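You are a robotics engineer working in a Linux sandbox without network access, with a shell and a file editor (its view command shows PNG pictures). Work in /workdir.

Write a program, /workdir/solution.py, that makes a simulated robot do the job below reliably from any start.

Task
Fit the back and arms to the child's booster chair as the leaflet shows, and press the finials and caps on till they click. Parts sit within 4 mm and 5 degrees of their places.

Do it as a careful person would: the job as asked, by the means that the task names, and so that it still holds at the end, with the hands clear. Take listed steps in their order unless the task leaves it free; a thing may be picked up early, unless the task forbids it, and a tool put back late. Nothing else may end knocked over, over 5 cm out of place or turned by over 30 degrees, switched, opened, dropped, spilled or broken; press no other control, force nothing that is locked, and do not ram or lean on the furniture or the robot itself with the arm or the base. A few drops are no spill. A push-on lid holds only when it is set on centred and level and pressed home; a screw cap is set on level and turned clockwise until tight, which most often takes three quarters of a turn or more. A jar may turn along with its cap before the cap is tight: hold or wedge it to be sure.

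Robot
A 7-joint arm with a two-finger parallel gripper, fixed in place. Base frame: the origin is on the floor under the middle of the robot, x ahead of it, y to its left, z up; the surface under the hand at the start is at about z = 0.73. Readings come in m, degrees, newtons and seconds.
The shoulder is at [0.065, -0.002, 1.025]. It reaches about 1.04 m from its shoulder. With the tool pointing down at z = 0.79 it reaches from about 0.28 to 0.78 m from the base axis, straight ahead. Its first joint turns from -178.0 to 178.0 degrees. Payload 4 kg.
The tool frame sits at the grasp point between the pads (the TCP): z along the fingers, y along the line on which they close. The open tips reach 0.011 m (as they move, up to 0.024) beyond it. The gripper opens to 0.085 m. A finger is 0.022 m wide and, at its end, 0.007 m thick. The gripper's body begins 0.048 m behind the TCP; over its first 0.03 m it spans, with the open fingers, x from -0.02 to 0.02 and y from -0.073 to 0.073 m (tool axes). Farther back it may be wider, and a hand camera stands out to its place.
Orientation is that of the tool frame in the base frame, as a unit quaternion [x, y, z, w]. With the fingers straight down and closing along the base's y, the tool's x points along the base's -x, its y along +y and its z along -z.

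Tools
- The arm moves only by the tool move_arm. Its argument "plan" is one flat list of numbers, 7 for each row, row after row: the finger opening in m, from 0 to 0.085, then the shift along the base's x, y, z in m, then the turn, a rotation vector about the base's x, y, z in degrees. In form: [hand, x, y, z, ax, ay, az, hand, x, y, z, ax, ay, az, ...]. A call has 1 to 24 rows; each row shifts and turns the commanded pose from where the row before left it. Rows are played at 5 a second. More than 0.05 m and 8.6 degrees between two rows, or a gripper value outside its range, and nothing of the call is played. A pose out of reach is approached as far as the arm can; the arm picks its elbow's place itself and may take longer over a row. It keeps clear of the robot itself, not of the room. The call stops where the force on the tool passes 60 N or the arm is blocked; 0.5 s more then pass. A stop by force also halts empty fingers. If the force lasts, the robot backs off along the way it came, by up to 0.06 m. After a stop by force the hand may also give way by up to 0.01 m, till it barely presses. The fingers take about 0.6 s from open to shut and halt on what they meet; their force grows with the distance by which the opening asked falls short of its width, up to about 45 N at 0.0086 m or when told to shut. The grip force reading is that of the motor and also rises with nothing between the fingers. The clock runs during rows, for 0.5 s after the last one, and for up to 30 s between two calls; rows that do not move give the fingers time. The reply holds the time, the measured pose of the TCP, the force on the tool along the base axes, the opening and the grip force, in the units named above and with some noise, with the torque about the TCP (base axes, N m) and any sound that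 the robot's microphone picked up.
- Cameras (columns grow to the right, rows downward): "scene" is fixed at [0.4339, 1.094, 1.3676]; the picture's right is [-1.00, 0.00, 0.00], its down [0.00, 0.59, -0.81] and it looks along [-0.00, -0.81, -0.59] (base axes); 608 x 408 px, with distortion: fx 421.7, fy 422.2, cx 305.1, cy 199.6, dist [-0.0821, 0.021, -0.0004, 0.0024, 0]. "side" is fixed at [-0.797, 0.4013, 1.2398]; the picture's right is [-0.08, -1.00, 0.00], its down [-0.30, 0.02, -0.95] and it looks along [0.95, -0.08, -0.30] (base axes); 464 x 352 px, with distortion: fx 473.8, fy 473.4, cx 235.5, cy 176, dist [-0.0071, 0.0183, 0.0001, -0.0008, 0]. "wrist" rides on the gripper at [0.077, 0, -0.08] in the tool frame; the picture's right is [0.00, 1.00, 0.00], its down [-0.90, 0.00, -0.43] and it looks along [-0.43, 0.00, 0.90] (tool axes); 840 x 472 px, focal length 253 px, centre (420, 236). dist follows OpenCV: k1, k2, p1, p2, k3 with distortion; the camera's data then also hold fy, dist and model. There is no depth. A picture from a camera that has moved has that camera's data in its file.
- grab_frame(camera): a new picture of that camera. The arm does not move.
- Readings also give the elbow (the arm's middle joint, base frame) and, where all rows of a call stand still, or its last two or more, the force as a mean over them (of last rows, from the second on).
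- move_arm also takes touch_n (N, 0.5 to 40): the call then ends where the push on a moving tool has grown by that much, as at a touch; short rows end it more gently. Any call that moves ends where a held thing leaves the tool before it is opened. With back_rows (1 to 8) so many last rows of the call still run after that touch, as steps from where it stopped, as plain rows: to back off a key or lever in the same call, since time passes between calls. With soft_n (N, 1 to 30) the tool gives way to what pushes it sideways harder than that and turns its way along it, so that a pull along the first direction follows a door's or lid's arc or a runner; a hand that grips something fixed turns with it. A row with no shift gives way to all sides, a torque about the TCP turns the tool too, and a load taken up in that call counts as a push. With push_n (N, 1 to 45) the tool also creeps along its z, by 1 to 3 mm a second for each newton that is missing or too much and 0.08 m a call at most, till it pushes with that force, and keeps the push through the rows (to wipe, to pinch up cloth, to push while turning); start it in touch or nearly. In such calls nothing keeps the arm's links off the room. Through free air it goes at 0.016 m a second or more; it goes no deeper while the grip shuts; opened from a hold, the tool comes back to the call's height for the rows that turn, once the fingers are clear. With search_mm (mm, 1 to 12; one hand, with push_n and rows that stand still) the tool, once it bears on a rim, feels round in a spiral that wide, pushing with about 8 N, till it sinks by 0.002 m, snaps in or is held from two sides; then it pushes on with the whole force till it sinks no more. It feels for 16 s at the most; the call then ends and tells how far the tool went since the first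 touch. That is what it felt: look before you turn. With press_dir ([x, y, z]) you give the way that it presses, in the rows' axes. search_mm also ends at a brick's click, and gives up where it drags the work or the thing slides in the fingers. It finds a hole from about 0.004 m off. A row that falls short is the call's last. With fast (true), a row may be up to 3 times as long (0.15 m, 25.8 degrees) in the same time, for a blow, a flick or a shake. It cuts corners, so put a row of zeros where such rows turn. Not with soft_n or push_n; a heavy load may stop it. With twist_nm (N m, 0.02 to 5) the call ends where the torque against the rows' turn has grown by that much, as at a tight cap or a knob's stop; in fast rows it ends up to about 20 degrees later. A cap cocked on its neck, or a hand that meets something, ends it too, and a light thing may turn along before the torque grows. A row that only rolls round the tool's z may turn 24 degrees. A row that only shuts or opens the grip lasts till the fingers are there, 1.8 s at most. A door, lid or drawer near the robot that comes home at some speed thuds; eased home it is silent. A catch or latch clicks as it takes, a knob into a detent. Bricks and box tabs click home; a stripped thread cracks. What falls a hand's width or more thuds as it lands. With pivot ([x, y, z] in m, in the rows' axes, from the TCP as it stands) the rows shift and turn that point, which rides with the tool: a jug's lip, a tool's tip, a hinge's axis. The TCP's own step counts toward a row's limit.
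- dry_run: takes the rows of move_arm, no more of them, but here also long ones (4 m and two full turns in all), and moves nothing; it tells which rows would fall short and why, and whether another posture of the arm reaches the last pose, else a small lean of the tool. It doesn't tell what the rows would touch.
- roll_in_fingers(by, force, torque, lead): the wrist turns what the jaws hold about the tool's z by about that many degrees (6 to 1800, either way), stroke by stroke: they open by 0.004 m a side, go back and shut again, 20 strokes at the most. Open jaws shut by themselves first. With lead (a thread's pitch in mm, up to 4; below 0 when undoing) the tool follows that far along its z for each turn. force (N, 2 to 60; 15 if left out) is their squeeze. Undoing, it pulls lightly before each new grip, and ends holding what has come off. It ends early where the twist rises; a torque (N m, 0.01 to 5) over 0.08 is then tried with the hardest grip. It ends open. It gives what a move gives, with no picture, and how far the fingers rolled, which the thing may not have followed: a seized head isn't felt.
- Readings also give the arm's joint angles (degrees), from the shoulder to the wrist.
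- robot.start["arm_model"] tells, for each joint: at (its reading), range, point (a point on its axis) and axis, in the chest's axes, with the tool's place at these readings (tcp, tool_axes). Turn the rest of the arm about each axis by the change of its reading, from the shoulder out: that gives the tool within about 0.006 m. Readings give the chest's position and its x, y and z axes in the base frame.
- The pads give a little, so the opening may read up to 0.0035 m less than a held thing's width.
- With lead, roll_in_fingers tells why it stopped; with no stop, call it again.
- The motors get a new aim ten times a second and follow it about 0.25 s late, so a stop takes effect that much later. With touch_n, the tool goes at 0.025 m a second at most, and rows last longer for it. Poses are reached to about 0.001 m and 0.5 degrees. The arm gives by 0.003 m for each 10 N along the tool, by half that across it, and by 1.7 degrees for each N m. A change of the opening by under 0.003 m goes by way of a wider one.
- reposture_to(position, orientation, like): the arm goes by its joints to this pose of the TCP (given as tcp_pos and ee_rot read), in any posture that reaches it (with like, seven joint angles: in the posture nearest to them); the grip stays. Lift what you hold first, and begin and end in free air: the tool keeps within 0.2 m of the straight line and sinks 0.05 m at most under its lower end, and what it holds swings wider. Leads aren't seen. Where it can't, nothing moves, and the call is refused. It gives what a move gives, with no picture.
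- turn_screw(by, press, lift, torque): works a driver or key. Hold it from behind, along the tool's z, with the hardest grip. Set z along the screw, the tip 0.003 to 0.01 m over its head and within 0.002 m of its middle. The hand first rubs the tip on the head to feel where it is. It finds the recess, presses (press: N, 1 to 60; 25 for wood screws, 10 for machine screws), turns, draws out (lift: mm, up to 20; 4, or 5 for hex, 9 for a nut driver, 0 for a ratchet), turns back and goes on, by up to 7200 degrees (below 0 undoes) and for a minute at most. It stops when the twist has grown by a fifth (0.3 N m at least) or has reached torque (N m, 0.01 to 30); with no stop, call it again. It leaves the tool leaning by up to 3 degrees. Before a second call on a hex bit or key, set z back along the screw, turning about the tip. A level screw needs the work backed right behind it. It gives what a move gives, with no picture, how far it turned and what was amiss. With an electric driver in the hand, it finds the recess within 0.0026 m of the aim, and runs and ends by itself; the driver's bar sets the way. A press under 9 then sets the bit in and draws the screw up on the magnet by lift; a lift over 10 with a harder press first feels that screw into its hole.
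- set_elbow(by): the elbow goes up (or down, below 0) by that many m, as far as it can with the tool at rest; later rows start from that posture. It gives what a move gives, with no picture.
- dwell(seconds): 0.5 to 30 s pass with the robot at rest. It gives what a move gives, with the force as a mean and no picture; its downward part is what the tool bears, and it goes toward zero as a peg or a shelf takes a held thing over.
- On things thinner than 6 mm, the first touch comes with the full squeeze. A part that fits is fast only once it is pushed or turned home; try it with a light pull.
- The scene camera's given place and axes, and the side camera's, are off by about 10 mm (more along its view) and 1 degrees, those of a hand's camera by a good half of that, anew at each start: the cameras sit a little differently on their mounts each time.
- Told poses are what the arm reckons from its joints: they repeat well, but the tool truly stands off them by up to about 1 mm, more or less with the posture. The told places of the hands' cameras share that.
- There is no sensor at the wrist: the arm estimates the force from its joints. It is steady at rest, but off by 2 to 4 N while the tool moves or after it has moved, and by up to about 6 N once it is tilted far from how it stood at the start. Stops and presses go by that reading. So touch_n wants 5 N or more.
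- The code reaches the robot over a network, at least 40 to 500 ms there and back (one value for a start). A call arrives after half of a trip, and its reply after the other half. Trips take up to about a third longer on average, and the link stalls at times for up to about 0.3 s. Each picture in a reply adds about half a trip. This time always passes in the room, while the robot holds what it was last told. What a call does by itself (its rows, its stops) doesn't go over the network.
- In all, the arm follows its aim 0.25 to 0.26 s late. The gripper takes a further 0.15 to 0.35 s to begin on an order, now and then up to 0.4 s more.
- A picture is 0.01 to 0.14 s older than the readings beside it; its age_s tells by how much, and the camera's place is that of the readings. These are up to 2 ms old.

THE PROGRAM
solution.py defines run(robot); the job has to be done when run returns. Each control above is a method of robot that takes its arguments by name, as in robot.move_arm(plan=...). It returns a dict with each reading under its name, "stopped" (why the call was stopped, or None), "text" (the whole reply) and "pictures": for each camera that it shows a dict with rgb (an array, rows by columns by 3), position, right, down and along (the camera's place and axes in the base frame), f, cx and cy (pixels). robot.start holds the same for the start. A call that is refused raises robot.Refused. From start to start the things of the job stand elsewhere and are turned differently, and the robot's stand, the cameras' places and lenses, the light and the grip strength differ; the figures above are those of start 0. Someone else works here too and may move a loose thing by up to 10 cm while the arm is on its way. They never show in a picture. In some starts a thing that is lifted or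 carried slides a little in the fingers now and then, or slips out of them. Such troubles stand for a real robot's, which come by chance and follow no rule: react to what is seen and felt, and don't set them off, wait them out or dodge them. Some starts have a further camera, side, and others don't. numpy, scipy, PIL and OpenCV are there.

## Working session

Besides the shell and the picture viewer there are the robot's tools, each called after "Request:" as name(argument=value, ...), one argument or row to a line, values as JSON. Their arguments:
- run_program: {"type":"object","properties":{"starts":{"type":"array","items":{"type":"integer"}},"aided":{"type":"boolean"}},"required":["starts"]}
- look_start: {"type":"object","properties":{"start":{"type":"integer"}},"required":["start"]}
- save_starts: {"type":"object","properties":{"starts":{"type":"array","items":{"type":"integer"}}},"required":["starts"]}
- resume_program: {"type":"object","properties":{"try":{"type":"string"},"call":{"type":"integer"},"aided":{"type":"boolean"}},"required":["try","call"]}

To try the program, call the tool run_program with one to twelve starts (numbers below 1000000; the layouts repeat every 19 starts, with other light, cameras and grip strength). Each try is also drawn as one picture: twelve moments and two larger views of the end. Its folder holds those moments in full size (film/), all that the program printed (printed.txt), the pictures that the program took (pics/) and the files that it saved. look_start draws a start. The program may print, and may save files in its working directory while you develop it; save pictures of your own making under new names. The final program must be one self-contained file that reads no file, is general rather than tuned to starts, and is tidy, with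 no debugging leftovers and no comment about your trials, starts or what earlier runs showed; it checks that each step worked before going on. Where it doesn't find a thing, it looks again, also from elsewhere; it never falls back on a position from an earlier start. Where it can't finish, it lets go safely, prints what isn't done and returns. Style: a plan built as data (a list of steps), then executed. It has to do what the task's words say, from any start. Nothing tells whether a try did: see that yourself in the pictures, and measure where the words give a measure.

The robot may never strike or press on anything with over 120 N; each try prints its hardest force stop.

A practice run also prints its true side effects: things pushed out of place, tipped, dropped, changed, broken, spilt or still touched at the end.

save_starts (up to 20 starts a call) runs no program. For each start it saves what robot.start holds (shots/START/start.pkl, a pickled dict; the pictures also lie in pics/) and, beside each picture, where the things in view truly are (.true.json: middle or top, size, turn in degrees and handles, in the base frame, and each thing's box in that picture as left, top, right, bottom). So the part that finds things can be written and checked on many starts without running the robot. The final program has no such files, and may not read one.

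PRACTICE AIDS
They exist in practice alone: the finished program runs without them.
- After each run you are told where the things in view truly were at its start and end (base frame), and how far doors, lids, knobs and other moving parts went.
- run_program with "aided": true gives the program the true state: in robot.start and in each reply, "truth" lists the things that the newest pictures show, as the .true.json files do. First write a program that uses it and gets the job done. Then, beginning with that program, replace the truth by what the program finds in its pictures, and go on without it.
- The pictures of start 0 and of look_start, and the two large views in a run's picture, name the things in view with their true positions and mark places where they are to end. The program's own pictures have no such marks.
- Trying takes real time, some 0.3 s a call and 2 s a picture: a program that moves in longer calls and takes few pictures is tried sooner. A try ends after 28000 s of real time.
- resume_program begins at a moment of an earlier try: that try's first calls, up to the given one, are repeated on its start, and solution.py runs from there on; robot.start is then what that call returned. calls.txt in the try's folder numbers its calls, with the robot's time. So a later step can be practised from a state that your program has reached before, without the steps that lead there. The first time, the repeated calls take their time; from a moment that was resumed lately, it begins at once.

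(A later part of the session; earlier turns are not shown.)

```bash
cd /workdir; cat src/e_arm.py src/f_world.py
```

```text
# --------------------------------------------------------------------------- the arm

class Kinematics:
    """The arm as shoulder, elbow and wrist, with the elbow straight up."""

    def __init__(self, start):
        model = start["arm_model"]
        points = np.array(model["point"]) + start["chest position"]
        self.shoulder = at_height(points[0], points[1][2])
        self.upper = norm(points[3] - points[1])
        self.fore = norm(points[5] - points[3])
        self.tool = norm(np.array(model["tcp"]) + start["chest position"] - points[5])

    def outward(self, p):
        return bearing(p - self.shoulder)

    def polar(self, pose):
        """A tool pose as bearing and radius from the shoulder, height, yaw from that bearing, pitch and roll."""
        yaw, roll, pitch = Rotation.from_matrix(pose.R @ DOWN).as_euler("ZXY", degrees=True)
        out = self.outward(pose.p)
        return np.array([out, apart(pose.p, self.shoulder), pose.p[2], wrap(yaw - out), -pitch, -roll])

    def pose(self, polar):
        out, radius, z, yaw, pitch, roll = np.array(polar, float).T
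        place = at_height(self.shoulder, 0) + radius[..., None] * heading(out)
        return Pose(place, hand(out + yaw, pitch, roll)).raised(z)

    def wrist(self, pose):
        return pose.p - self.tool * pose.R[..., 2] - self.shoulder

    def joints(self, pose):
        z, w, a, b = pose.R[..., 2], self.wrist(pose), self.upper, self.fore
        bend = np.arccos(np.clip((dot(w, w) - a * a - b * b) / (2 * a * b), -1, 1))
        lift = np.arctan2(norm(w[..., :2]), w[..., 2]) - np.arctan2(b * np.sin(bend), a + b * np.cos(bend))
        out, left, slope = heading(bearing(w)), heading(bearing(w) + 90), (lift + bend)[..., None]
        along, under = np.sin(slope) * out + np.cos(slope) * UP, np.cos(slope) * out - np.sin(slope) * UP
        swivel = np.arctan2(-dot(z, left), dot(z, under))
        hinge = np.cos(swivel)[..., None] * left + np.sin(swivel)[..., None] * under
        spin = np.arctan2(dot(pose.R[..., 0], hinge), -dot(pose.R[..., 1], hinge))
        tilt = np.arccos(np.clip(dot(z, along), -1, 1))
        return np.array([bearing(w), *np.degrees([lift, 0 * lift, bend, swivel, tilt, spin])])

    def slack(self, pose):
        """How far the pose is from the nearest limit: 1 or more is easy, under 0 is not to be tried."""
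        q, spare = self.joints(pose), self.upper + self.fore - 0.008 - norm(self.wrist(pose))
        return np.min([spare / 0.03, (138 - q[3]) / 10, (q[5] - 12) / 12, (112 - q[5]) / 8,
                       (100 - abs(q[4])) / 30, (174 - abs(q[6])) / 15], axis=0)


class Arm:
    """Straight moves of the tool, with the commanded pose (aim) kept in step with the robot's."""

    def __init__(self, robot):
        self.robot, self.kin, self.reply = robot, Kinematics(robot.start), robot.start
        self.aim, self.opening, self.clicks, self.laden = self.pose, min(self.gap, 0.085), 0, False

    @property
    def pose(self):
        return Pose(self.reply["tcp_pos"], Rotation.from_quat(self.reply["ee_rot"]).as_matrix())

    @property
    def force(self):
        return np.array(self.reply.get("mean force", self.reply["force"]), float)

    @property
    def gap(self):
        return self.reply["finger_gap"]

    def play(self, rows, **options):
        """Plays rows of (shift, turn); gives why it stopped early, or None."""
        for i in range(0, len(rows), 24):
            plan = [float(v) for row in rows[i:i + 24] for v in (self.opening, *row)]
            self.reply = self.robot.move_arm(plan=plan, **options)
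            self.clicks += any(sound in self.reply.get("heard", "") for sound in ("snap", "click"))
            stop = self.reply["stopped"] or next((key for key in self.reply if key.startswith("out of reach")), None)
            if stop:
                self.aim = self.pose
            if self.laden and self.gap < 0.003:
                raise Slipped("the part slipped out of the fingers")
            if stop:
                return stop
        return None

    def rows_through(self, poses, step, swing):
        rows = []
        for pose in poses:
            shift, rotation = pose.p - self.aim.p, turn_between(self.aim.R, pose.R)
            count = int(max(1, np.ceil(norm(shift) / step), np.ceil(norm(rotation) / swing)))
            rows += [np.r_[shift, rotation] / count] * count
            self.aim = pose
        return rows

    def move(self, *poses, step=0.049):
        stop = self.play(self.rows_through(poses, step, 8.5))
        if stop:
            raise Trouble(f"a move ended early ({stop})")

    def feel(self, *poses, newtons=8.0, step=0.004):
        """Moves slowly through the poses; True if it touched something on the way."""
        return self.play(self.rows_through(poses, step, 2.0), touch_n=newtons) is not None

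    def grip(self, opening):
        self.opening, self.laden = float(opening), False
        self.play([np.zeros(6)])

    def picture(self, camera="wrist"):
        return self.robot.grab_frame(camera=camera)["pictures"][camera]

    def raise_elbow(self):
        """Brings the elbow back up if it has wandered to one side."""
        left = heading(bearing(self.kin.wrist(self.pose)) + 90)
        if abs((self.reply["elbow"] - self.kin.shoulder) @ left) > 0.08:
            self.reply = self.robot.set_elbow(by=0.15)
            self.aim = self.pose

    def face(self, outward):
        """Draws the hand in, swings it to that side and only there unwinds the joints."""
        now = self.kin.polar(self.aim)
        self.move(self.kin.pose([now[0], 0.33, 1.07, *now[3:]]))
        self.raise_elbow()
        self.move(*self.kin.pose([[now[0] + a, 0.33, 1.07, *now[3:]] for a in np.linspace(0, wrap(outward - now[0]), 6)]))
        pose = self.kin.pose([outward, 0.33, 1.07, 0, 0, 0])
        self.reply = self.robot.reposture_to(position=pose.p.tolist(), like=self.kin.joints(pose).tolist(),
                                             orientation=Rotation.from_matrix(pose.R).as_quat().tolist())
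        self.aim = self.pose if self.reply["stopped"] else pose


# --------------------------------------------------------------------------- what is where

SLIDE = np.array([0.006, 0.006, 0, 0, 0, 3.0])
SETTLED = np.array([0.004, 0.004, 0.0007, 0.15, 0.15, 2.0])
LEANING = np.array([0.0003, 0.0003, 0.0005, 1.0, 1.0, 0])


class Thing:
    """A part; one that sits in or on a host moves with it."""

    def __init__(self, kind, pose, host=None):
        self.kind, self.fitted = kind, False
        self.put(pose, host)

    def put(self, pose, host=None):
        self.host, self.place = host, host.pose.inverse() * pose if host else pose

    @property
    def pose(self):
        return self.host.pose * self.place if self.host else self.place

    @property
    def balls(self):
        return self.pose.carry(self.kind.balls)

    def bounds(self, margin=0.0):
        balls = self.balls
        return (balls[:, :3] - balls[:, 3:]).min(0) - margin, (balls[:, :3] + balls[:, 3:]).max(0) + margin

    def distance(self, points):
        return self.kind.distance(self.pose.local(points))


class Assembly:
    """The seat with the parts fitted to it, as one shape in the seat's axes."""

    def __init__(self, parts):
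        self.members, self.found = [(SEAT, Pose())] + [(part.kind, part.place) for part in parts], None

    def edges(self, eye):
        if self.found is None:
            found = []
            for kind, place in self.members:
                points, normals, tints = kind.edges(place.local(eye))
                others = [at.carry(other.balls) for other, at in self.members[1:] if at is not place] + [np.zeros((0, 4))]
                keep = ~behind(np.vstack(others), eye, place(points)) & ((kind is SEAT) | (place(points)[:, 2] > 0.002))
                found.append((place(points)[keep], normals[keep] @ place.R.T, tints[keep]))
            self.found = [np.vstack(column) for column in zip(*found)]
        return self.found


def disc(radius):
    return cv2.getStructuringElement(cv2.MORPH_ELLIPSE, (2 * radius + 1,) * 2)


class Ground:
    """The table: its edges, the low clutter on it, and what stands in the way beyond the work."""

    def __init__(self, views, things, shoulder):
        seat = things[0].pose.p
        self.chart = chart = Chart(views, seat, 0.7, 0.004)
        stack, middle = chart.stack(TABLE), chart.layer(TABLE + 0.01)
        known = np.min([t.distance(chart.points(TABLE + 0.005)) for t in things], axis=0)
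        pale, offset = np.where(stack.mean(-1) > -0.9, stack @ PALE, np.inf).min(0), chart.xy - seat[:2]
        seen = np.isfinite(pale)
        pale = np.clip(pale - np.median(pale[seen & (norm(offset) < 0.25)]), 0, 0.3) * (known > 0.02)

        def border(angle, cells):
            """The sharpest end of the wood across this direction, as (sharpness, angle, distance)."""
            bins = np.clip(offset[cells] @ heading(angle)[:2] / chart.cell + 0.5, 0, 170).astype(int)
            profile = np.bincount(bins, pale[cells], 171) / (np.bincount(bins, minlength=171) + 5)
            step = np.correlate(profile, np.array([-1, -1, -1, -3, -3, -3, 3, 3, 3, 1, 1, 1]) / 12)[20:]
            return step.max(), angle, (step.argmax() + 25.5) * chart.cell

        near = seen & (norm(offset) < 0.5)
        _, facing, depth = max(border(bearing(shoulder - seat) + a, near) for a in np.arange(-50, 50, 1.0))
        inland, walled = depth - offset @ heading(facing)[:2], np.full(pale.shape, 1.0)
        strip = seen & (inland > 0.01) & (inland < 0.4)
        for side in (-90, 90):
            _, angle, length = border(facing + side, strip)
            within = length - offset @ heading(angle)[:2]
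            if (pale[strip & (within < -0.01)] > 0.1).mean() > 0.85:
                walled = np.minimum(walled, within)
        on_table, shade = (inland > 0.01) & (walled > 0.01) & (known > 0.012), middle.mean(-1)
        dark = shade - cv2.medianBlur(np.uint8(np.clip(100 * shade + 128, 0, 255)), 75) / 100 + 1.28 < -0.3
        clutter = self.patches(on_table & dark & (abs(middle @ RED - 0.17) < 0.12) & (pale < 0.29), 2, 0.012)
        foreign = self.patches(on_table & seen & (pale > 0.17) & (shade > -0.5) & (inland > 0.1) & ~clutter, 6, 0.008)
        out = chart.xy - shoulder[:2]
        radius, sector, begins = norm(out), (bearing(out) + 180).astype(int), np.full(361, np.inf)
        np.minimum.at(begins, sector[foreign], radius[foreign])
        self.clutter, self.wall = self.signed(clutter), np.minimum(walled, self.signed(radius >= begins[sector])).astype(np.float32)
        self.edge = np.minimum(inland, self.wall).astype(np.float32)

    def patches(self, cells, spur, area):
        """The large patches that these cells form, with gaps filled in and specks and spurs left out."""
        cells, filled = cells.astype(np.uint8), np.zeros(cells.shape, np.uint8)
        for operation, radius in ((cv2.MORPH_OPEN, 1), (cv2.MORPH_CLOSE, 7), (cv2.MORPH_OPEN, spur)):
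            cells = cv2.morphologyEx(cells, operation, disc(radius))
        for contour in cv2.findContours(cells, cv2.RETR_EXTERNAL, cv2.CHAIN_APPROX_SIMPLE)[0]:
            if cv2.contourArea(contour) * self.chart.cell ** 2 > area:
                cv2.fillPoly(filled, [contour], 1)
        return filled > 0

    def signed(self, cells):
        """Distance to these cells, below zero within them."""
        outside, inside = (cv2.distanceTransform(m.astype(np.uint8), cv2.DIST_L2, 5) for m in (~cells, cells))
        return (np.minimum(outside, 250) - inside - np.sign(outside - inside) / 2) * np.float32(self.chart.cell)

    def distance(self, points):
        wall, clutter = (self.chart.read(grid, points) for grid in (self.wall, self.clutter))
        height = points[..., 2] - TABLE
        return np.min([wall + 0.012, height, np.maximum(clutter, height - 0.025)], axis=0)

    def inland(self, points):
        """How far these places are from the table's edge and from clutter."""
        return np.minimum(self.chart.read(self.edge, points), self.chart.read(self.clutter, points))


class World:
    def __init__(self):
        self.things, self.mount = [], np.zeros(6)
        self.seat = self.rack = self.ground = None

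    def all(self, kind):
        return [t for t in self.things if t.kind is kind]

    def guests(self, host):
        return [t for t in self.things if t.host is host]

    def spare(self, kind=None):
        """The parts that are still to be fitted."""
        return [t for t in self.things if t.kind.grips and not t.fitted and kind in (None, t.kind)]

    def standing_at(self, pose):
        return next((t for t in self.things if t.kind.grips and norm(t.pose.p - pose.p) < 0.008), None)

    @contextmanager
    def imagining(self, things):
        self.things += things
        try:
            yield
        finally:
            self.things = [t for t in self.things if t not in things]

    def gaps(self, balls, gaps, ignoring):
        points = balls[..., :3]
        for thing in self.things:
            if thing not in ignoring:
                low, high = thing.bounds(0.09)
                near = ((points > low) & (points < high)).all(-1)
                gaps[near] = np.minimum(gaps[near], thing.distance(points[near]))
        return np.minimum((gaps - balls[..., 3]).min(-1), 0.04)

    def clearance(self, balls, ignoring=()):
        """The least gap between the balls (last axis but one) and anything else."""
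        return self.gaps(balls, self.ground.distance(balls[..., :3]), ignoring)

    def room(self, balls, ignoring=()):
        """The same for balls that lie on the table, with its edge counted in."""
        return self.gaps(balls, self.ground.inland(balls[..., :3]), ignoring)

    def floor(self, points):
        """The height of the table, the rack or the seat under these places."""
        heights = np.full(points.shape[:-1], TABLE)
        for thing, slab in ((self.rack, RACK.solids[0]), (self.seat, PLANK), (self.seat, CUSHION)):
            over = (abs(thing.pose.local(points) - slab.middle)[..., :2] < slab.half[:2] + 0.002).all(-1)
            heights[over] = thing.pose.p[2] + slab.middle[2] + slab.half[2] + 0.001
        return heights

    def hiders(self, *ignoring):
        return np.vstack([t.balls for t in self.things if t not in ignoring] + [np.zeros((0, 4))])

    def fit(self, thing, views, doubt=SLIDE, reach=0.006, guess=None, shade=0.0):
        guess = guess or thing.pose
        sunk = thing.kind in PEGS and thing.host is not None
        return Fit(thing.kind, guess, views, doubt * np.r_[np.ones(5), not thing.kind.round], reach,
                   self.hiders(thing, thing.host), guess.p[2] + 0.002 if sunk else 0.0, shade=shade)

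    def fit_chair(self, view, *ignoring):
        parts = [t for t in self.things if t.fitted and t not in ignoring]
        return Fit(Assembly(parts), self.seat.pose, [view], SETTLED, 0.005, self.hiders(self.seat, *parts))

    def find_seat(self, chart):
        fits = []
        for _, cushion in chart.search(*SEAT.rests[0][:2], SEAT_TOP, most=2):
            for quarter in range(4):
                guess = cushion.nudged([0, 0, 0, 0, 0, 90 * quarter]).nudged([0, 0.018, 0, 0, 0, 0])
                fits.append(Fit(SEAT, guess, chart.views, 2 * SLIDE, 0.012, mount=None if self.mount.any() else self.mount))
                for view in chart.views:
                    view.pose = view.told.nudged(self.mount)
        best = max(fits, key=lambda fit: fit.support, default=None)
        if best is None or best.support < 0.5:
            return False
        if self.seat is None:
            self.seat = Thing(SEAT, best.pose)
            self.things.append(self.seat)
        self.seat.put(best.pose)
        return True

    def calibrate(self, views):
        """Puts the wrist camera's place right, so that all views agree on the seat."""
        for reach in (0.015, 0.005):
            fit = Fit(SEAT, self.seat.pose, views, 2 * SLIDE, reach, mount=self.mount)
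            self.mount = fit.mount
            self.seat.put(fit.pose)
        return fit.support > 0.6

    def find_rack(self, chart):
        """Finds the rack by the pegs that still stand in it."""
        if self.rack is None:
            self.rack = Thing(RACK, Pose())
            self.things += [self.rack] + [Thing(kind, place, self.rack) for kind, place in RACK_HOLES]
        before = self.rack.pose
        signs = rack_signs([self.standing_at(before * place) for _, place in RACK_HOLES])
        for _, guess in chart.search(signs, 360, RACK_TOP, self.seat.distance(chart.points(RACK_TOP)) > 0.03, 3):
            self.rack.put(guess)
            if self.fit_rack(chart.views, 0.008) > 0.4 and self.fit_rack(chart.views, 0.004) > 0.5:
                return True
        self.rack.put(before)
        return False

    def fit_rack(self, views, reach):
        pegs = self.guests(self.rack)
        fits = [self.fit(peg, views, reach=reach) for peg in pegs]
        weights = np.array([fit.support for fit in fits]) ** 2 + 1e-6
        known, seen = (np.array([complex(*item.pose.p[:2]) for item in items]) for items in (pegs, fits))
        a, b = np.average(known, weights=weights), np.average(seen, weights=weights)
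        angle = np.angle(np.sum(weights * (seen - b) * np.conj(known - a)) + 1e-4, deg=True)
        pose = self.rack.pose.turned(turn([0, 0, angle]), np.array([a.real, a.imag, 0]))
        self.rack.put(pose.shifted([(b - a).real, (b - a).imag, 0]))
        return np.mean([fit.support for fit in fits])

    def settle(self, kind, guess, views):
        """Of the level shifts and turns near the guess, the one that fits the views best, as (score, pose)."""
        steps, hidden = np.arange(-14, 15, 2) * MM, self.hiders()
        x, y, yaw = (v.ravel() for v in np.meshgrid(steps, steps, (0,) if kind in KNOBS else (-3, -1.5, 0, 1.5, 3)))
        turns, middle = Pose.flat(np.column_stack([x, y, 0 * x]), yaw), Pose(guess(kind.balls[:, :3].mean(0)))
        poses = middle * turns * (middle.inverse() * guess)
        clear = np.vstack([view.rate(kind, guess, poses, hidden, 0.0) for view in views])
        scores = clear.sum(0) / (len(clear) + 20)
        return scores.max(), poses[scores.argmax()]

    def find_loose(self, kind, chart, z=TABLE):
        """The best place for one more part of this kind, lying as it should; None if there is none."""
        places, rest = chart.points(z + 0.012), kind.rests[0]
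        allowed = (np.min([t.distance(places) for t in self.things], axis=0) > 0.008) & (self.ground.inland(places) > -0.012)
        found = [self.settle(kind, guess.nudged([0, 0, 0, 0, 0, yaw]) * rest.pose, chart.views)
                 for _, guess in chart.search(rest.signs, rest.period, z, allowed, 16 if kind in KNOBS else 8)
                 for yaw in range(0, 360, rest.period or 360)]
        fits = [self.fit(Thing(kind, pose), chart.views, reach=0.003) for _, pose in sorted(found, key=lambda f: -f[0])[:3]]
        best = max(fits, key=lambda fit: fit.support, default=None)
        return best.pose if best and best.support > 0.68 else None

    def missing(self):
        kinds = [kind for kind, _ in CHAIR]
        return [kind for kind in (RAIL, ARMREST, FINIAL, CAP, *PEGS) for _ in range(kinds.count(kind) - len(self.all(kind)))]

    def take_stock(self, views):
        """Checks all that may have moved against these views, and looks for the parts that are missing."""
        chart = Chart(views, self.seat.pose.p, 0.52, 0.004)
        fit = self.fit(self.seat, views, 2 * SLIDE, 0.008)
        if fit.support > 0.6:
            self.seat.put(fit.pose)
        elif not self.find_seat(chart):
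            raise Trouble("the seat was not found")
        if self.guests(self.rack) and self.fit_rack(views, 0.004) < 0.5:
            self.find_rack(chart)
        for thing in self.spare():
            if thing.host is None:
                fit = self.fit(thing, views, reach=0.004)
                if fit.support > 0.6:
                    thing.put(fit.pose)
                elif fit.count > 30:
                    self.things.remove(thing)
        for kind in self.missing():
            pose = kind not in PEGS and self.find_loose(kind, chart)
            if pose:
                self.things.append(Thing(kind, pose))
```

```bash
cd /workdir; cat src/g_plan.py
```

```text
# --------------------------------------------------------------------------- choosing grasps and ways

TIP_GAP = 0.0015
DETOURS = np.array([(reach * np.sin(a), reach * np.cos(a), rise) for rise in (0, 0.025, 0.06, 0.1, 0.15, 0.2, 0.26)
                    for reach, count in ((0, 1), (0.05, 8), (0.12, 8), (0.22, 8)) for a in np.arange(count) * np.pi / 4])[1:]


# A way to move a thing: where it lands, and the tool in its axes before and after the fingers shut.
Choice = namedtuple("Choice", "cost thing target grasp hold grip", defaults=[None] * 5)
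NO_WAY = Choice(np.inf)


def cheapest(choices):
    return min(choices, key=lambda choice: choice.cost, default=NO_WAY)


class Planner:
    def __init__(self, world, kin):
        self.world, self.kin = world, kin

    def strain(self, poses, rise):
        """How awkward these tool poses are for the arm, also when raised; infinite if out of reach."""
        slack = np.minimum(self.kin.slack(poses), self.kin.slack(poses.raised(rise)))
        strain = 3 * (1 - np.minimum(slack, 1)) ** 2 + (self.kin.joints(poses)[6] / 130) ** 2 + 9 * (1 + poses.R[..., 2, 2])
        return np.where(slack > 0, strain, np.inf)

    def cost(self, poses, opening, rise, ignoring=(), wanted=True):
        """The strain, and how tight it is for the open hand on its way down to these poses."""
        cost, body = np.where(wanted, self.strain(poses, rise), np.inf), hand_balls(opening)
        body, fine = body[body[:, 2] < fingertip(opening) - 0.01], np.isfinite(cost)
        if fine.any():
            gaps = np.min([self.world.clearance(poses[fine].raised(dz).carry(body), ignoring) for dz in (0, 0.02, 0.045)], 0)
            cost[fine] += np.where(gaps > 0.002, (np.maximum(0.01 - gaps, 0) / 0.003) ** 2, np.inf)
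        return cost

    def over_floor(self, poses, grip):
        """These tool poses, lifted till the fingertips clear what is under them."""
        tips = [[x, y, fingertip(grip.width), 0] for x in (-0.011, 0.011) for y in np.array([-0.5, 0.5]) * (grip.opening + 0.01)]
        tips = poses.carry(np.array(tips))[..., :3]
        lift = np.maximum((self.world.floor(tips) + TIP_GAP - tips[..., 2]).max(-1), 0)
        return poses.shifted(lift[..., None] * (UP - poses.R[..., 2, 1:2] * poses.R[..., 1]))

    def picks(self, thing, rough=False):
        """The ways to take the thing as it lies: for each grip, their costs and the tool in the thing's axes."""
        picks = []
        for grip in thing.kind.grips:
            if rough or not grip.rough:
                aimed = thing.pose * thing.kind.spins[None] * grip.grasps[:, None]
                poses, slope = self.over_floor(aimed, grip), abs(aimed.R[..., 2, :])
                bite = slope @ [0.011, -grip.width / 2, fingertip(grip.width) - grip.depth] - (poses.p - aimed.p)[..., 2]
                costs = self.cost(poses, grip.opening, 0.05, wanted=(bite > 0.002) & (slope[..., 1] < 0.27))
                costs += grip.costs[:, None] + 40 * slope[..., 1] ** 2
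                ways = np.nonzero(costs.min(1) < np.inf)[0]
                best = ways, costs[ways].argmin(1)
                grasps = thing.pose.inverse() * poses[best]
                holds = thing.kind.spins[best[1]] * grip.holds[ways]
                holds = holds.shifted((poses.p - aimed.p)[best] @ thing.pose.R)
                picks += [(grip, costs[best], grasps, holds)] * bool(len(ways))
        return picks

    def choose(self, thing, picks, target, rise):
        """The best of the picks for setting the thing down at the target."""
        choices, spins, foot = [], thing.kind.spins, target(thing.kind.balls[:8, :3]) + 0.022 * UP
        hiders = self.world.hiders(thing, self.world.seat) + [0, 0, 0, 0.002]
        for grip, costs, grasps, holds in picks:
            poses = target * spins[None] * holds[:, None]
            lifted = self.over_floor(poses, grip)
            level = (abs(poses.R[..., 2, 1]) < 0.27) & (norm(lifted.p - poses.p) < 0.006)
            costs = costs[:, None] + self.cost(lifted, grip.opening, rise, [thing], level) + 40 * poses.R[..., 2, 1] ** 2
            for at in zip(*np.nonzero(costs < costs.min() + 4)):
                costs[at] += 4 * behind(hiders, poses[at](CAMERA), foot).mean()
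            way, spin = np.unravel_index(costs.argmin(), costs.shape)
            choices.append(Choice(costs.min(), thing, target * spins[spin], grasps[way], holds[way], grip))
        return cheapest(choices)

    def direct(self, thing, target):
        """The best way to bring the thing straight to its place on the chair."""
        return self.choose(thing, self.picks(thing), target, thing.kind.stages[0])

    def free_spots(self, thing, rest):
        """Poses with room round them at which the thing may lie, the handiest first."""
        yaws = (0,) if thing.kind.round and rest.pose.lean < 1 else range(0, 360, 30)
        side, radius, yaw = (v.ravel() for v in np.meshgrid(np.arange(-60, 61, 3), np.arange(0.38, 0.69, 0.025), yaws))
        side = side + self.kin.outward(self.world.seat.pose.p)
        middle = rest.pose(thing.kind.balls[:, :3].mean(0)) * [1, 1, 0]
        spots = Pose.flat(at_height(self.kin.shoulder, TABLE) + radius[:, None] * heading(side), side + yaw)
        poses = spots * rest.pose.shifted(-middle)
        room = self.world.room(poses.carry(thing.kind.balls), [thing])
        costs = apart(spots.p, thing.balls[:, :3].mean(0)) / 0.1 + (0.04 - room) / 0.005 + abs(radius - 0.55) / 0.1
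        order = [i for i in np.argsort(costs) if room[i] > 0.012]
        while order:
            yield poses[order[0]]
            order = [i for i in order if apart(spots.p[i], spots.p[order[0]]) > 0.05 or yaw[i] != yaw[order[0]]]

    def parking(self, thing, picks, target):
        """The best way to set the thing down on the table so that it can go on from there to the target."""
        choices, before = [], (thing.pose, thing.host)
        for rest in thing.kind.rests[:bool(picks)]:
            for _, spot in zip(range(60), self.free_spots(thing, rest)):
                choice = self.choose(thing, picks, spot, 0.03)
                if choice.cost < np.inf:
                    thing.put(spot)
                    onward = self.direct(thing, target).cost
                    thing.put(*before)
                    choices.append(choice._replace(cost=choice.cost + min(onward, 40) + len(choices) / 4))
                    if len(choices) > 4 * cheapest(choices).cost - 8:
                        break
        return cheapest(choices)

    def pulling(self, thing, length):
        """The best way to hook the thing and draw it this far toward the robot, or as far as there is room."""
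        world, choices, inward = self.world, [], unit((self.kin.shoulder - thing.pose.p) * [1, 1, 0])
        others = [t for t in world.things if t is thing or (thing.kind is SEAT and t.host is None and t.kind.grips)]
        for hook in thing.kind.hooks:
            tool = thing.pose * hook
            outline = np.pad(thing.pose(thing.kind.solids[0].rim) * [1, 1, 0] + (TABLE + 0.008) * UP, ((0, 0), (0, 1)))
            for swerve in (0, 8, -8, 16, -16):
                way = -heading(bearing(tool.R[:, 0]) + swerve)
                if way @ inward > 0.6:
                    shifts = np.outer(np.arange(0, length / (way @ inward) + 0.005, 0.005), way)
                    costs = self.cost(Pose.flat(shifts, 0 * shifts[:, 0]) * tool, HOOK_OPENING, 0.05, [thing])
                    outlines = outline + np.pad(shifts, ((0, 0), (0, 1)))[:, None]
                    room = world.gaps(outlines, np.ones(outlines.shape[:2]), others)
                    overhang = -world.ground.chart.read(world.ground.edge, outlines).min(1)
                    wanted = min(room[0], 0.006 if thing.kind is SEAT else 0.035)
                    free = np.cumprod(np.isfinite(costs) & (room >= wanted) & (overhang < 0.01)).sum()
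                    if free > 2:
                        cost = costs[:free].max() + (swerve / 12) ** 2 + (len(shifts) - free) + 4 * (hook.p[2] < -0.01)
                        choices.append(Choice(cost, thing, thing.pose.shifted(shifts[free - 1]), hook))
        return cheapest(choices)

    def too_far(self):
        """How much nearer the seat has to be for the arm to reach all its places."""
        seat = self.world.seat.pose
        for length in np.arange(0, 0.25, 0.005):
            nearer = seat.shifted(-length * heading(self.kin.outward(seat.p)))
            tools = [(nearer * place * kind.spins[None] * kind.grips[0].holds[:, None], kind.stages[0]) for kind, place in CHAIR]
            if all(self.kin.slack(poses.raised(rise))[(poses.R[..., 2, 2] < -0.93)].max() > 0.15 for poses, rise in tools):
                return length
        return 0.0


class Route:
    """The quickest clear way for the hand (body, as balls) from start to goal, by up to two detour points.

    Its legs are straight in polar poses; rows are shorter where it is tight."""

    def __init__(self, world, kin, start, goal, body, ignoring=()):
        self.world, self.kin, self.body, self.ignoring = world, kin, body, ignoring
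        self.ends = gather([start, goal])
        self.gaps, self.least = world.clearance(self.ends.carry(body), ignoring), min(0.0, *kin.slack(self.ends)) - 0.01
        first, last = kin.polar(start), kin.polar(goal)
        for self.margin in (0.016, 0.007):
            for stops in self.ways(first, last):
                legs = [self.leg(a, b) for a, b in zip(stops, stops[1:])]
                if all(legs):
                    self.rows = [pose for leg in legs for pose in leg + leg[-1:]][:-1]
                    return
        raise Trouble("there is no clear way")

    def ways(self, first, last):
        """The stops of ways that look clear at a few places, the quickest first."""
        yield [first, last]
        a, b = self.detours(first), self.detours(last)
        out, home = (self.length(end, vias) + 1.5 * (np.arange(len(vias)) > 0) for end, vias in ((first, a), (last, b)))
        order = np.argsort(out[:, None] + self.length(a[:, None], b[None]) + home, axis=None)
        for batch in range(0, min(len(order), 6000), 150):
            pairs = np.column_stack(np.unravel_index(order[batch:batch + 150], (len(a), len(b))))
            for i, j in pairs[self.looks_clear(a[pairs[:, 0]], b[pairs[:, 1]])]:
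                yield [first] + [a[i]] * bool(i) + [b[j]] * bool(j) + [last]

    def detours(self, end):
        """One end of the way and the points round it; the hand leans outward where it has to for reach."""
        kin, vias = self.kin, end + np.pad(DETOURS * [np.degrees(1 / end[1]), 1, 1], ((0, 0), (0, 3)))
        for _ in range(4):
            vias[norm(kin.wrist(kin.pose(vias))) > kin.upper + kin.fore - 0.015, 4:] += 7 * heading(end[3])[:2]
        return np.vstack([end, vias[self.looks_clear(np.tile(end, (len(vias), 1)), vias)]])

    def looks_clear(self, a, b):
        left = np.arange(len(a))
        for share in (0.5, 0.2, 0.8, 1.0, 0.35, 0.65, 0.1, 0.9):
            if len(left):
                left = left[self.room(a[left] + share * (b[left] - a[left])) >= 0]
        return left

    def room(self, polars):
        """The clearance at these poses; below zero where it is less than is wanted there."""
        poses = self.kin.pose(polars)
        wanted = np.minimum(self.margin, (self.gaps - 0.002 + 0.15 * norm(poses.p[:, None] - self.ends.p)).min(1))
        clear = self.world.clearance(poses.carry(self.body), self.ignoring)
        return np.where((clear >= wanted) & (self.kin.slack(poses) > self.least), np.maximum(clear, 0), -1)

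    @staticmethod
    def length(a, b):
        """How many rows a leg takes at full speed."""
        d, radius = b - a, (a[..., 1] + b[..., 1]) / 2
        shift = np.hypot(np.radians(d[..., 0]) * radius, norm(d[..., 1:3]))
        return np.maximum(shift / 0.046, np.hypot(d[..., 0] + d[..., 3], norm(d[..., 4:])) / 8.0)

    def leg(self, a, b):
        rows = self.length(a, b)
        shares = np.linspace(0, 1, int(5 * rows) + 2)
        clear = self.room(a + np.outer(shares, b - a))
        if clear.min() < 0:
            return None
        pace = np.cumsum(np.r_[0, np.maximum(1, 0.025 / np.maximum(clear[1:], 0.006))]) * shares[1] * rows
        shares = np.interp(np.linspace(0, pace[-1], int(pace[-1]) + 2)[1:], pace, shares)
        return list(self.kin.pose(a + np.outer(shares, b - a)))
```

```bash
cd /workdir; cat src/h_job.py; cat w/tail.py
```

```text
# --------------------------------------------------------------------------- the work

IN_FINGERS = np.array([0.001, 0.001, 0.0004, 1.2, 2.5, 1.0])

# Places to look from, as polar poses with the bearing counted from the seat's.
OVERVIEW = [(-20, 0.41, 1.08, 0, 15, 0), (-17, 0.55, 1.08, 0, 30, 0), (20, 0.55, 1.08, 0, 30, 0), (22, 0.41, 1.08, 0, 15, 0)]
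LOOKOUTS = [OVERVIEW + [(0, 0.6, 1.05, -70, 0, 0)],
            [(side, 0.45, 1.03, 0, 0, 0) for side in (50, 25, 0, -20, -38)],
            [(side, 0.7, 1.06, 0, 25, 0) for side in (-22, -8, 8, 24, 40)]]

# Where to try next after a miss: offsets toward the camera and across (m).
PECKS = np.array([(0, 0), (0, 0), (-2, 0), (2, 0), (-1, 1.8), (1, -1.8), (1, 1.8), (-1, -1.8), (-4, 0), (4, 0),
                  (-3, 1.8), (3, -1.8), (3, 1.8), (-3, -1.8), (0, 3.6), (0, -3.6)]) * MM


class Fitter:
    def __init__(self, robot):
        self.robot, self.arm, self.world = robot, Arm(robot), World()
        self.kin, self.planner = self.arm.kin, Planner(self.world, self.arm.kin)

    @property
    def held(self):
        return next(iter(self.world.guests(self.arm)), None)

    def look(self):
        return View(self.arm.picture(), self.world.mount, self.arm.pose, self.arm.gap)

    def travel(self, goal, opening=None):
        arm, held = self.arm, self.held
        arm.raise_elbow()
        opening = arm.opening if opening is None else opening
        body = [hand_balls(arm.gap), held.place.carry(held.kind.balls) if held else hand_balls(opening)]
        rows = Route(self.world, self.kin, arm.aim, goal, np.vstack(body), [held]).rows
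        arm.opening = opening
        arm.move(*rows)

    # ---- finding things

    def survey(self):
        """Finds the seat, the table round it and all the parts."""
        arm, world, kin = self.arm, self.world, self.kin
        views = [View(picture, *((world.mount, arm.pose, arm.gap) if name == "wrist" else ()))
                 for name, picture in self.robot.start["pictures"].items()]
        found = []
        for view in views:
            chart = Chart([view], kin.shoulder, 0.95, 0.008)
            found += chart.search(*SEAT.rests[0][:2], SEAT_TOP, abs(apart(chart.xy, kin.shoulder) - 0.65) < 0.3, 1)
        seat = max(found, key=lambda f: f[0])[1].p
        out, radius = kin.outward(seat), min(apart(seat, kin.shoulder) - 0.03, 0.61)
        arm.face(out)
        views = []
        arm.opening = 0.0
        for side, *polar in OVERVIEW + [(0, radius, 1.01, -70, 0, 0)]:
            arm.move(kin.pose([out + side, *polar]))
            views.append(self.look())
        if not (world.find_seat(Chart(views[1:3], seat, 0.2, 0.005)) and world.calibrate(views)):
            raise Trouble("the seat was not found")
        if not world.find_rack(Chart(views, world.seat.pose.p, 0.52, 0.004)):
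            raise Trouble("the rack was not found")
        world.ground = Ground(views, world.things, kin.shoulder)
        self.travel(kin.pose([out, radius + 0.03, 0.91, 60, 0, 0]), 0.085)
        views.append(self.look())
        world.calibrate(views)
        world.take_stock(views)
        world.ground = Ground(views, world.things, kin.shoulder)
        if world.missing():
            self.search(LOOKOUTS[1:])

    def views_from(self, poses):
        """Pictures from those of the poses that the hand can get to."""
        views = []
        for pose in poses:
            if self.kin.slack(pose) > 0 and self.world.clearance(pose.carry(hand_balls(0.0))) > 0.02:
                self.travel(pose, 0.0)
                views.append(self.look())
        return views

    def search(self, lookouts=LOOKOUTS):
        """Looks over the table again, from more places for as long as a part is missing."""
        for polars in lookouts:
            out = self.kin.outward(self.world.seat.pose.p)
            views = self.views_from(self.kin.pose(np.add(polars, [out, 0, 0, 0, 0, 0])))
            if views:
                self.world.take_stock(views)
            if not self.world.missing():
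                return

    def check_seat(self, view):
        """Puts the seat's place right; gives its pose as this view has it."""
        seat = self.world.seat
        fit = self.world.fit_chair(view)
        if fit.support < 0.4:
            raise Trouble("the seat is not where it was")
        seat.put(Pose.flat(at_height(fit.pose.p, SEAT_TOP), fit.pose.yaw))
        return fit.pose

    # ---- taking and setting down

    def approach(self, thing, grasp, opening):
        """Brings the open hand over the thing, looks where it is now and comes down to the grasp."""
        arm, world = self.arm, self.world
        tool = thing.pose * grasp
        over = max(thing.bounds()[1][2] + 0.012 + fingertip(opening) - tool.p[2], 0.04)
        self.travel(tool.raised(over), opening)
        view = self.look()
        if thing.host is world.rack:
            world.fit_rack([view], 0.004)
        fit = world.fit(thing, [view], LEANING if thing.host else SLIDE)
        if fit.support < (0.15 if thing.host else 0.4):
            raise Trouble(f"the {thing.kind.name} is not where it was")
        thing.put(fit.pose, thing.host)
        tool = fit.pose * grasp
        if arm.feel(tool.raised(over - 0.004), tool, step=0.005) and arm.pose.p[2] > tool.p[2] + 0.003:
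            raise Trouble(f"the hand met something on its way to the {thing.kind.name}")

    def take(self, choice):
        arm, thing = self.arm, choice.thing
        self.approach(thing, choice.grasp, choice.grip.opening)
        arm.grip(0.0)
        if abs(arm.gap - choice.grip.width) > 0.0035:
            raise Trouble(f"the {thing.kind.name} is not between the fingers")
        thing.put(arm.pose * choice.hold.inverse(), arm)
        arm.laden = True
        arm.move(arm.aim.raised(0.04), step=0.014)

    def let_go(self, host=None):
        arm, held = self.arm, self.held
        held.put(held.pose, host)
        arm.grip(arm.gap + 0.018)
        arm.move(arm.aim.raised(max(held.bounds()[1][2] + 0.008 + fingertip(arm.opening) - arm.aim.p[2], 0.03)), step=0.02)

    def set_down(self, choice):
        """Sets the held part down on the table."""
        tool = choice.target * self.held.place.inverse()
        self.travel(tool.raised(0.03))
        self.arm.feel(tool.raised(-0.003))
        thing = self.held
        self.let_go()
        thing.put(choice.target)

    def pull(self, choice):
        """Draws a thing over the table with two fingers hooked behind it."""
        arm, thing = self.arm, choice.thing
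        shift = choice.target.p - thing.pose.p
        self.approach(thing, choice.grasp, HOOK_OPENING)
        start, slack = arm.aim, 0.008 * unit(shift)
        hooked = start.shifted(slack - 0.006 * UP * (choice.grasp.p[2] > 0))
        arm.feel(hooked, hooked.shifted(shift), newtons=35.0, step=0.005)
        thing.put(thing.pose.shifted((arm.pose.p - hooked.p) * [1, 1, 0]))
        arm.feel(Pose(at_height(arm.aim.p - slack, start.p[2] + 0.006), start.R), newtons=30.0)
        arm.play(arm.rows_through([arm.aim.raised(0.045)], 0.02, 8.5))
        self.search()

    def rearrange(self, thing, target, ghosts=()):
        """Moves a part to where it is handier for its way to the target, and clear of the ghosts."""
        picks = self.planner.picks(thing, rough=True)
        with self.world.imagining(list(ghosts)):
            choice = self.planner.parking(thing, picks, target)
        if choice.cost < np.inf:
            self.take(choice)
            self.set_down(choice)
        elif (choice := self.planner.pulling(thing, 0.1)).cost < np.inf:
            self.pull(choice)
        else:
            raise Trouble(f"there is no way to take the {thing.kind.name}")

    def draw_seat_near(self):
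        """Pulls the seat within easy reach, after clearing its way."""
        world, seat = self.world, self.world.seat
        for _ in range(10):
            length = self.planner.too_far()
            choice = self.planner.pulling(seat, length + 0.015) if length else NO_WAY
            if choice.cost == np.inf:
                return
            ghosts = [Thing(SEAT, Pose(p, seat.pose.R)) for p in np.linspace(seat.pose.p, choice.target.p, 3)[1:]]
            ghosts += [Thing(kind, choice.target * place) for kind, place in CHAIR if kind is not FINIAL and kind is not CAP]
            for thing in world.spare():
                gaps = [(host.distance(thing.balls[:, :3]) - thing.balls[:, 3]).min() for host in (seat, *ghosts[:2])]
                if thing.host is None and min(gaps[1:]) < min(gaps[0] - 0.002, 0.015):
                    self.rearrange(thing, choice.target * next(place for kind, place in CHAIR if kind is thing.kind), ghosts)
                    break
            else:
                self.pull(choice)
        raise Trouble("the seat does not come nearer")

    def lay_out(self):
        """Moves the parts that the hand could not get at once the chair has grown beside them."""
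        world, seat = self.world, self.world.seat
        for _ in range(10):
            for thing in [t for t in world.spare() if t.host is None]:
                first = [kind for kind, _ in CHAIR].index(thing.kind)
                ghosts = [Thing(kind, seat.pose * place) for kind, place in CHAIR[:first + thing.kind.round + 1]
                          if kind is not thing.kind]
                with world.imagining(ghosts):
                    handy = any(costs.min() < 9 for _, costs, *_ in self.planner.picks(thing, rough=True))
                if not handy:
                    self.rearrange(thing, seat.pose * CHAIR[first][1], ghosts)
                    break
            else:
                return

    # ---- fitting

    def tool_for(self, pose):
        """The tool pose that brings the held part to this pose; a round one may keep its spin."""
        held = self.held
        now = self.arm.aim * held.place
        R = turn_onto(now.R[:, 2], pose.R[:, 2]) @ now.R if held.kind.round else pose.R
        return Pose(pose.p, R) * held.place.inverse()

    def check_held(self, view, floor):
        """Puts right how the part sits in the fingers, in which it may have swung or slid down."""
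        held, pads = self.held, self.arm.pose.nudged([0, 0, 0.016, 0, 0, 0])
        changes = [(0, 0), (0, 3), (0, -3), (0, 7), (0, -7)] + [(slide, 0) for slide in (10, 14, 18) if held.kind in PEGS]
        fits = [Fit(held.kind, held.pose.turned(turn(swing * pads.R[:, 1]), pads.p).raised(-slide * MM), [view],
                    IN_FINGERS * [1, 1, 3 if slide else 1, 1, 1, 1], 0.004, self.world.hiders(held), floor,
                    frame=pads, shade=held.kind.shade) for slide, swing in changes]
        fit = max(fits, key=lambda fit: fit.support + fit.ends + 0.35 * (fit is fits[0]))
        if fit.support > 0.25:
            held.put(fit.pose, self.arm)
        return fit

    def lower(self, place):
        """Brings the held part down into its place on the seat, lining it up stage by stage."""
        arm, held = self.arm, self.held
        stages, stage, misses = [*held.kind.stages, -0.003], 0, 0
        while misses < len(PECKS):
            view = self.look()
            target = self.check_seat(view) * place
            self.check_held(view, target.p[2] + 0.002)
            target = target.shifted(turn([0, 0, bearing(arm.aim.R[:, 1]) + 90]) @ [*PECKS[misses], 0])
            over = self.tool_for(target.raised(held.pose.p[2] - target.p[2] if misses else stages[stage]))
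            touched = arm.feel(over, over, self.tool_for(target.raised(stages[stage + 1])))
            lift = held.pose.p[2] - target.p[2]
            if lift < (0.01 if held.kind in PEGS else 0.006):
                return
            if touched:
                misses += 1
                if held.kind in PEGS and lift > stages[-2]:
                    held.put(held.pose.raised(stages[-2] - 0.004 - lift), arm)
                    stage = len(stages) - 2
                arm.move(arm.aim.raised(0.004))
            else:
                stage += 1
        raise Trouble(f"the {held.kind.name} does not go into its place")

    def press(self, thing, clicks):
        """Presses the held part home; a knob that has not clicked by then is pressed with the shut fingers."""
        arm = self.arm
        for newtons in (10.0, 18.0):
            arm.feel(arm.aim.raised(-0.006), newtons=newtons, step=0.002)
            if thing.kind not in KNOBS or arm.clicks > clicks:
                return self.let_go(self.world.seat)
        self.let_go(self.world.seat)
        top = thing.pose([0, 0, thing.kind.solids[0].z[-1]])
        tool = Pose(top - fingertip(0.0) * arm.aim.R[:, 2], arm.aim.R)
        arm.grip(0.0)
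        arm.feel(tool.raised(0.008), tool.raised(-0.02), newtons=35.0)
        arm.move(tool.raised(0.03), step=0.02)
        if arm.clicks == clicks:
            raise Trouble(f"the {thing.kind.name} did not click")

    def verify(self, thing, place):
        view = self.look()
        target = self.check_seat(view) * place
        thing.put(target, self.world.seat)
        fit = self.world.fit(thing, [view], np.array([0.002, 0.002, 0.003, 2, 2, 2]), 0.004, shade=thing.kind.shade)
        thing.fitted = True
        return fit

    def fit(self, kind, place):
        """Fetches a part of this kind and fits it at its place on the seat."""
        world, seat = self.world, self.world.seat
        for _ in range(5):
            if not world.spare(kind):
                raise Trouble(f"no {kind.name} was found")
            choice = cheapest(self.planner.direct(thing, seat.pose * place) for thing in world.spare(kind))
            if choice.cost < 20:
                break
            self.rearrange(min(world.spare(kind), key=lambda thing: apart(thing.pose.p, self.kin.shoulder)), seat.pose * place)
        else:
            raise Trouble(f"there is no way to bring the {kind.name} to its place")
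        self.take(choice)
        thing = choice.thing
        self.travel(choice.target.raised(kind.stages[0]) * thing.place.inverse())
        clicks = self.arm.clicks
        self.lower(seat.pose.inverse() * choice.target)
        self.press(thing, clicks)
        self.verify(thing, place)

    def recover(self):
        """Empties and frees the hand after some trouble, and takes stock anew."""
        arm, held = self.arm, self.held
        if held and arm.gap > 0.003:
            raise Trouble("the hand is not free")
        if held:
            self.world.things.remove(held)
        arm.grip(arm.opening if arm.opening else arm.gap + 0.018)
        arm.move(arm.aim.raised(np.clip(0.85 - arm.aim.p[2], 0.0, 0.06)), step=0.02)
        self.search()


Step = namedtuple("Step", "words action arguments", defaults=[()])
PLAN = [Step("find the parts", Fitter.survey),
        Step("draw the seat within reach", Fitter.draw_seat_near),
        Step("lay the parts out within reach", Fitter.lay_out),
        *[Step(f"fit the {kind.name} at {place.p[0] / MM:.0f} mm", Fitter.fit, (kind, place)) for kind, place in CHAIR]]


def attempt(fitter, step):
    for tries_left in (2, 1, 0):
        try:
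            return step.action(fitter, *step.arguments)
        except Trouble as trouble:
            print(f"Trying to {step.words}: {trouble}.")
            if not tries_left:
                raise
            fitter.recover()


def run(robot):
    fitter = Fitter(robot)
    for step in PLAN:
        attempt(fitter, step)


# ======================= DEV TAIL (not part of the final program) =======================
import pickle, time as _time, traceback, os
np.set_printoptions(suppress=True, linewidth=200)
KINDS = {k.name: k for k in list(globals().values()) if isinstance(k, Kind)}
class Dev:
    calls = 0; pics = []; states = []; f = None; job = None; t = 0.0
def dlog(*a):
    print(f"[{Dev.calls:3d} {Dev.t:5.1f}]", *a, file=Dev.f, flush=True)
def mm(v): return np.round(np.asarray(v) * 1000, 1)
def dpose(a, b):
    """b relative to a, in a's axes: mm and degrees"""
    return np.r_[mm(a.local(b.p)), np.round(turn_between(a.R, b.R) @ a.R, 1)]
def snapshot(job):
    w = job.world; T = w.things
    host = lambda t: None if t.host is None else 'arm' if t.host is job.arm else T.index(t.host)
    d = dict(kin=job.kin.__dict__, mount=w.mount, aim=(job.arm.aim.p, job.arm.aim.R), opening=job.arm.opening, call=Dev.calls,
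             tool=(job.arm.pose.p, job.arm.pose.R), gap=job.arm.gap,
             things=[(t.kind.name, t.place.p, t.place.R, host(t), {k: v for k, v in t.__dict__.items() if isinstance(v, (bool, int, float, str))}) for t in T])
    return d
def restore(job, d, ground):
    w = job.world; w.mount = d['mount']; w.things[:] = [Thing(KINDS[n], Pose(p, R)) for n, p, R, h, x in d['things']]
    for t, (n, p, R, h, x) in zip(w.things, d['things']):
        t.host = None if h is None else job.arm if h == 'arm' else w.things[h]; t.__dict__.update(x)
    w.seat = next(iter(w.all(SEAT)), None); w.rack = next(iter(w.all(RACK)), None)
    job.arm.laden = job.held is not None
    if ground:
        G = w.ground = Ground.__new__(Ground); G.wall, G.edge, G.clutter, c = ground; G.chart = Chart([], c + 0.7, 0.7, 0.004)
    job.arm.aim = Pose(*d['aim']); job.arm.opening = d['opening']
def dump():
    G = Dev.job.world.ground
    pickle.dump(dict(pics=Dev.pics, states=Dev.states, ground=G and (G.wall, G.edge, G.clutter, G.chart.corner)), open('dev.pkl', 'wb'))
class Spy:
    def __init__(s, robot): s.r = robot; s.start = robot.start; s.Refused = robot.Refused
    def __getattr__(s, name):
        def call(**k):
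            Dev.calls += 1
            r = getattr(s.r, name)(**k); Dev.t = r.get('time', Dev.t)
            if name == 'grab_frame':
                Dev.pics.append(dict(cam={a: b for a, b in r['pictures'][k['camera']].items() if a != 'rgb'}, camera=k['camera'], state=snapshot(Dev.job),
                                     png=cv2.imencode('.png', np.asarray(r['pictures'][k['camera']]['rgb']))[1], truth=r.get('truth'),
                                     tool=(r.get('tcp_pos'), r.get('ee_rot'), r.get('finger_gap'))))
                dlog('PIC', len(Dev.pics) - 1, k['camera'])
            else:
                ex = [l.replace('the force on the tool changed by as much as was asked', 'TOUCH')[:140] for l in r['text'].splitlines() if not l.startswith(('time', 'tcp', 'ee_', 'force', 'wrist_t', 'finger', 'joint', 'elbow', 'chest', 'mean'))]
                o = {a: b for a, b in k.items() if a not in ('plan', 'position', 'orientation', 'like')}
                P = Pose(r['tcp_pos'], Rotation.from_quat(r['ee_rot']).as_matrix())
                dlog(' ', name[:4], len(k.get('plan', [])) // 7, o or '', np.round(Dev.job.kin.polar(P), 4)[1:3], np.round(Dev.job.kin.polar(P)[[0, 3, 4, 5]]).astype(int), 'F', r['force'], 'T', r['wrist_torque'], 'gap', mm(r['finger_gap']), *ex)
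            return r
        return call
_Fit = Fit.__init__
def _fit(self, kind, guess, views, *a, **k):
    _Fit(self, kind, guess, views, *a, **k)
    if Dev.f and len(views) == 1 and Dev.job.world.ground and not Dev.quiet and not k.get('frame'):
        dlog('    fit', kind.name, 'held' if k.get('frame') else '', f"sup {self.support:.2f} n {self.count}", dpose(guess, self.pose), f"lean {self.pose.lean:.1f}")
Fit.__init__ = _fit; Dev.quiet = False
def _hush(cls, name):
    f = getattr(cls, name)
    def g(*a, **k):
        was, Dev.quiet = Dev.quiet, True
        try: r = f(*a, **k)
        finally: Dev.quiet = was
        if not was: dlog('   ', name, r if not isinstance(r, Pose) else np.round(r.p, 3))
        return r
    setattr(cls, name, g)
for _n in ('fit_rack', 'find_loose', 'find_rack', 'find_seat'): _hush(World, _n)
_ch = Fitter.check_held
def _check_held(self, *a, **k):
    t = self.held; before = t.pose; fit = _ch(self, *a, **k); pads = self.arm.pose.nudged([0, 0, 0.014, 0, 0, 0]); g = before.local(pads.p)
    dlog('    held', t.kind.name, f"sup {fit.support:.2f} ends {fit.ends:.2f} n {fit.count} pads", mm((t.pose(g) - pads.p) @ pads.R), 'origin', mm((t.pose.p - before.p) @ pads.R), np.round(turn_between(before.R, t.pose.R) @ pads.R, 1), f"lean {t.pose.lean:.1f} z {t.pose.p[2]:.4f}")
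    T = Dev.pics[-1]['truth']
    if T and (S := [u for u in T if 'seat' in u['name']]):
        c = t.pose((t.kind.balls[:, :3].min(0) + t.kind.balls[:, :3].max(0)) / 2); off = self.world.seat.pose.p - 0.017 * UP - S[0]['centre']
        u = min(T, key=lambda u: norm(u['centre'] + off - c)); dlog('       true-held', mm((u['centre'] + off - c) @ pads.R), 'tilt', u['tilt'])
    return fit
Fitter.check_held = _check_held
def _trace(name):
    f = getattr(Fitter, name)
    def g(self, *a, **k):
        show = lambda x: x.name if isinstance(x, Kind) else x.kind.name if isinstance(x, Thing) else f"cost {x.cost:.1f} {x.thing.kind.name}" if isinstance(x, Choice) else '' if isinstance(x, (Pose, View, list)) else x
        Dev.states.append(dict(name=name, step=Dev.step, **snapshot(self)))
        dlog('==', name, f"(state {len(Dev.states) - 1})", *map(show, a))
        try: return f(self, *a, **k)
        except Trouble as e: dlog('!! ', name, e); raise
    setattr(Fitter, name, g)
for _n in ('survey', 'fit', 'take', 'lower', 'press', 'let_go', 'verify', 'pull', 'rearrange', 'search', 'recover', 'inspect', 'draw_seat_near', 'lay_out', 'set_down'):
    if hasattr(Fitter, _n): _trace(_n)
def begin(robot, resume=None):
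    Dev.f = open('dev.txt', 'w'); Dev.step = 0
    if resume:
        D = pickle.load(open(f'/workdir/runs/{resume[0]}/dev.pkl', 'rb')); d = D['states'][resume[1]]
        Kinematics.__init__ = lambda s, st: s.__dict__.update(d['kin']); Dev.calls = d['call']; Dev.step = d['step']
    Dev.job = job = Fitter(Spy(robot))
    if resume: restore(job, d, D['ground'])
    return job
def dev_run(robot, resume=None, last=99):
    job = begin(robot, resume)
    try:
        for Dev.step in range(Dev.step, min(len(PLAN), last + 1)):
            attempt(job, PLAN[Dev.step]._replace(action=getattr(Fitter, PLAN[Dev.step].action.__name__)))
        print('finished', Dev.t)
    except Exception as e:
        dlog(traceback.format_exc()); print('failed at step', Dev.step, Dev.t, repr(e))
    finally: dump()
```

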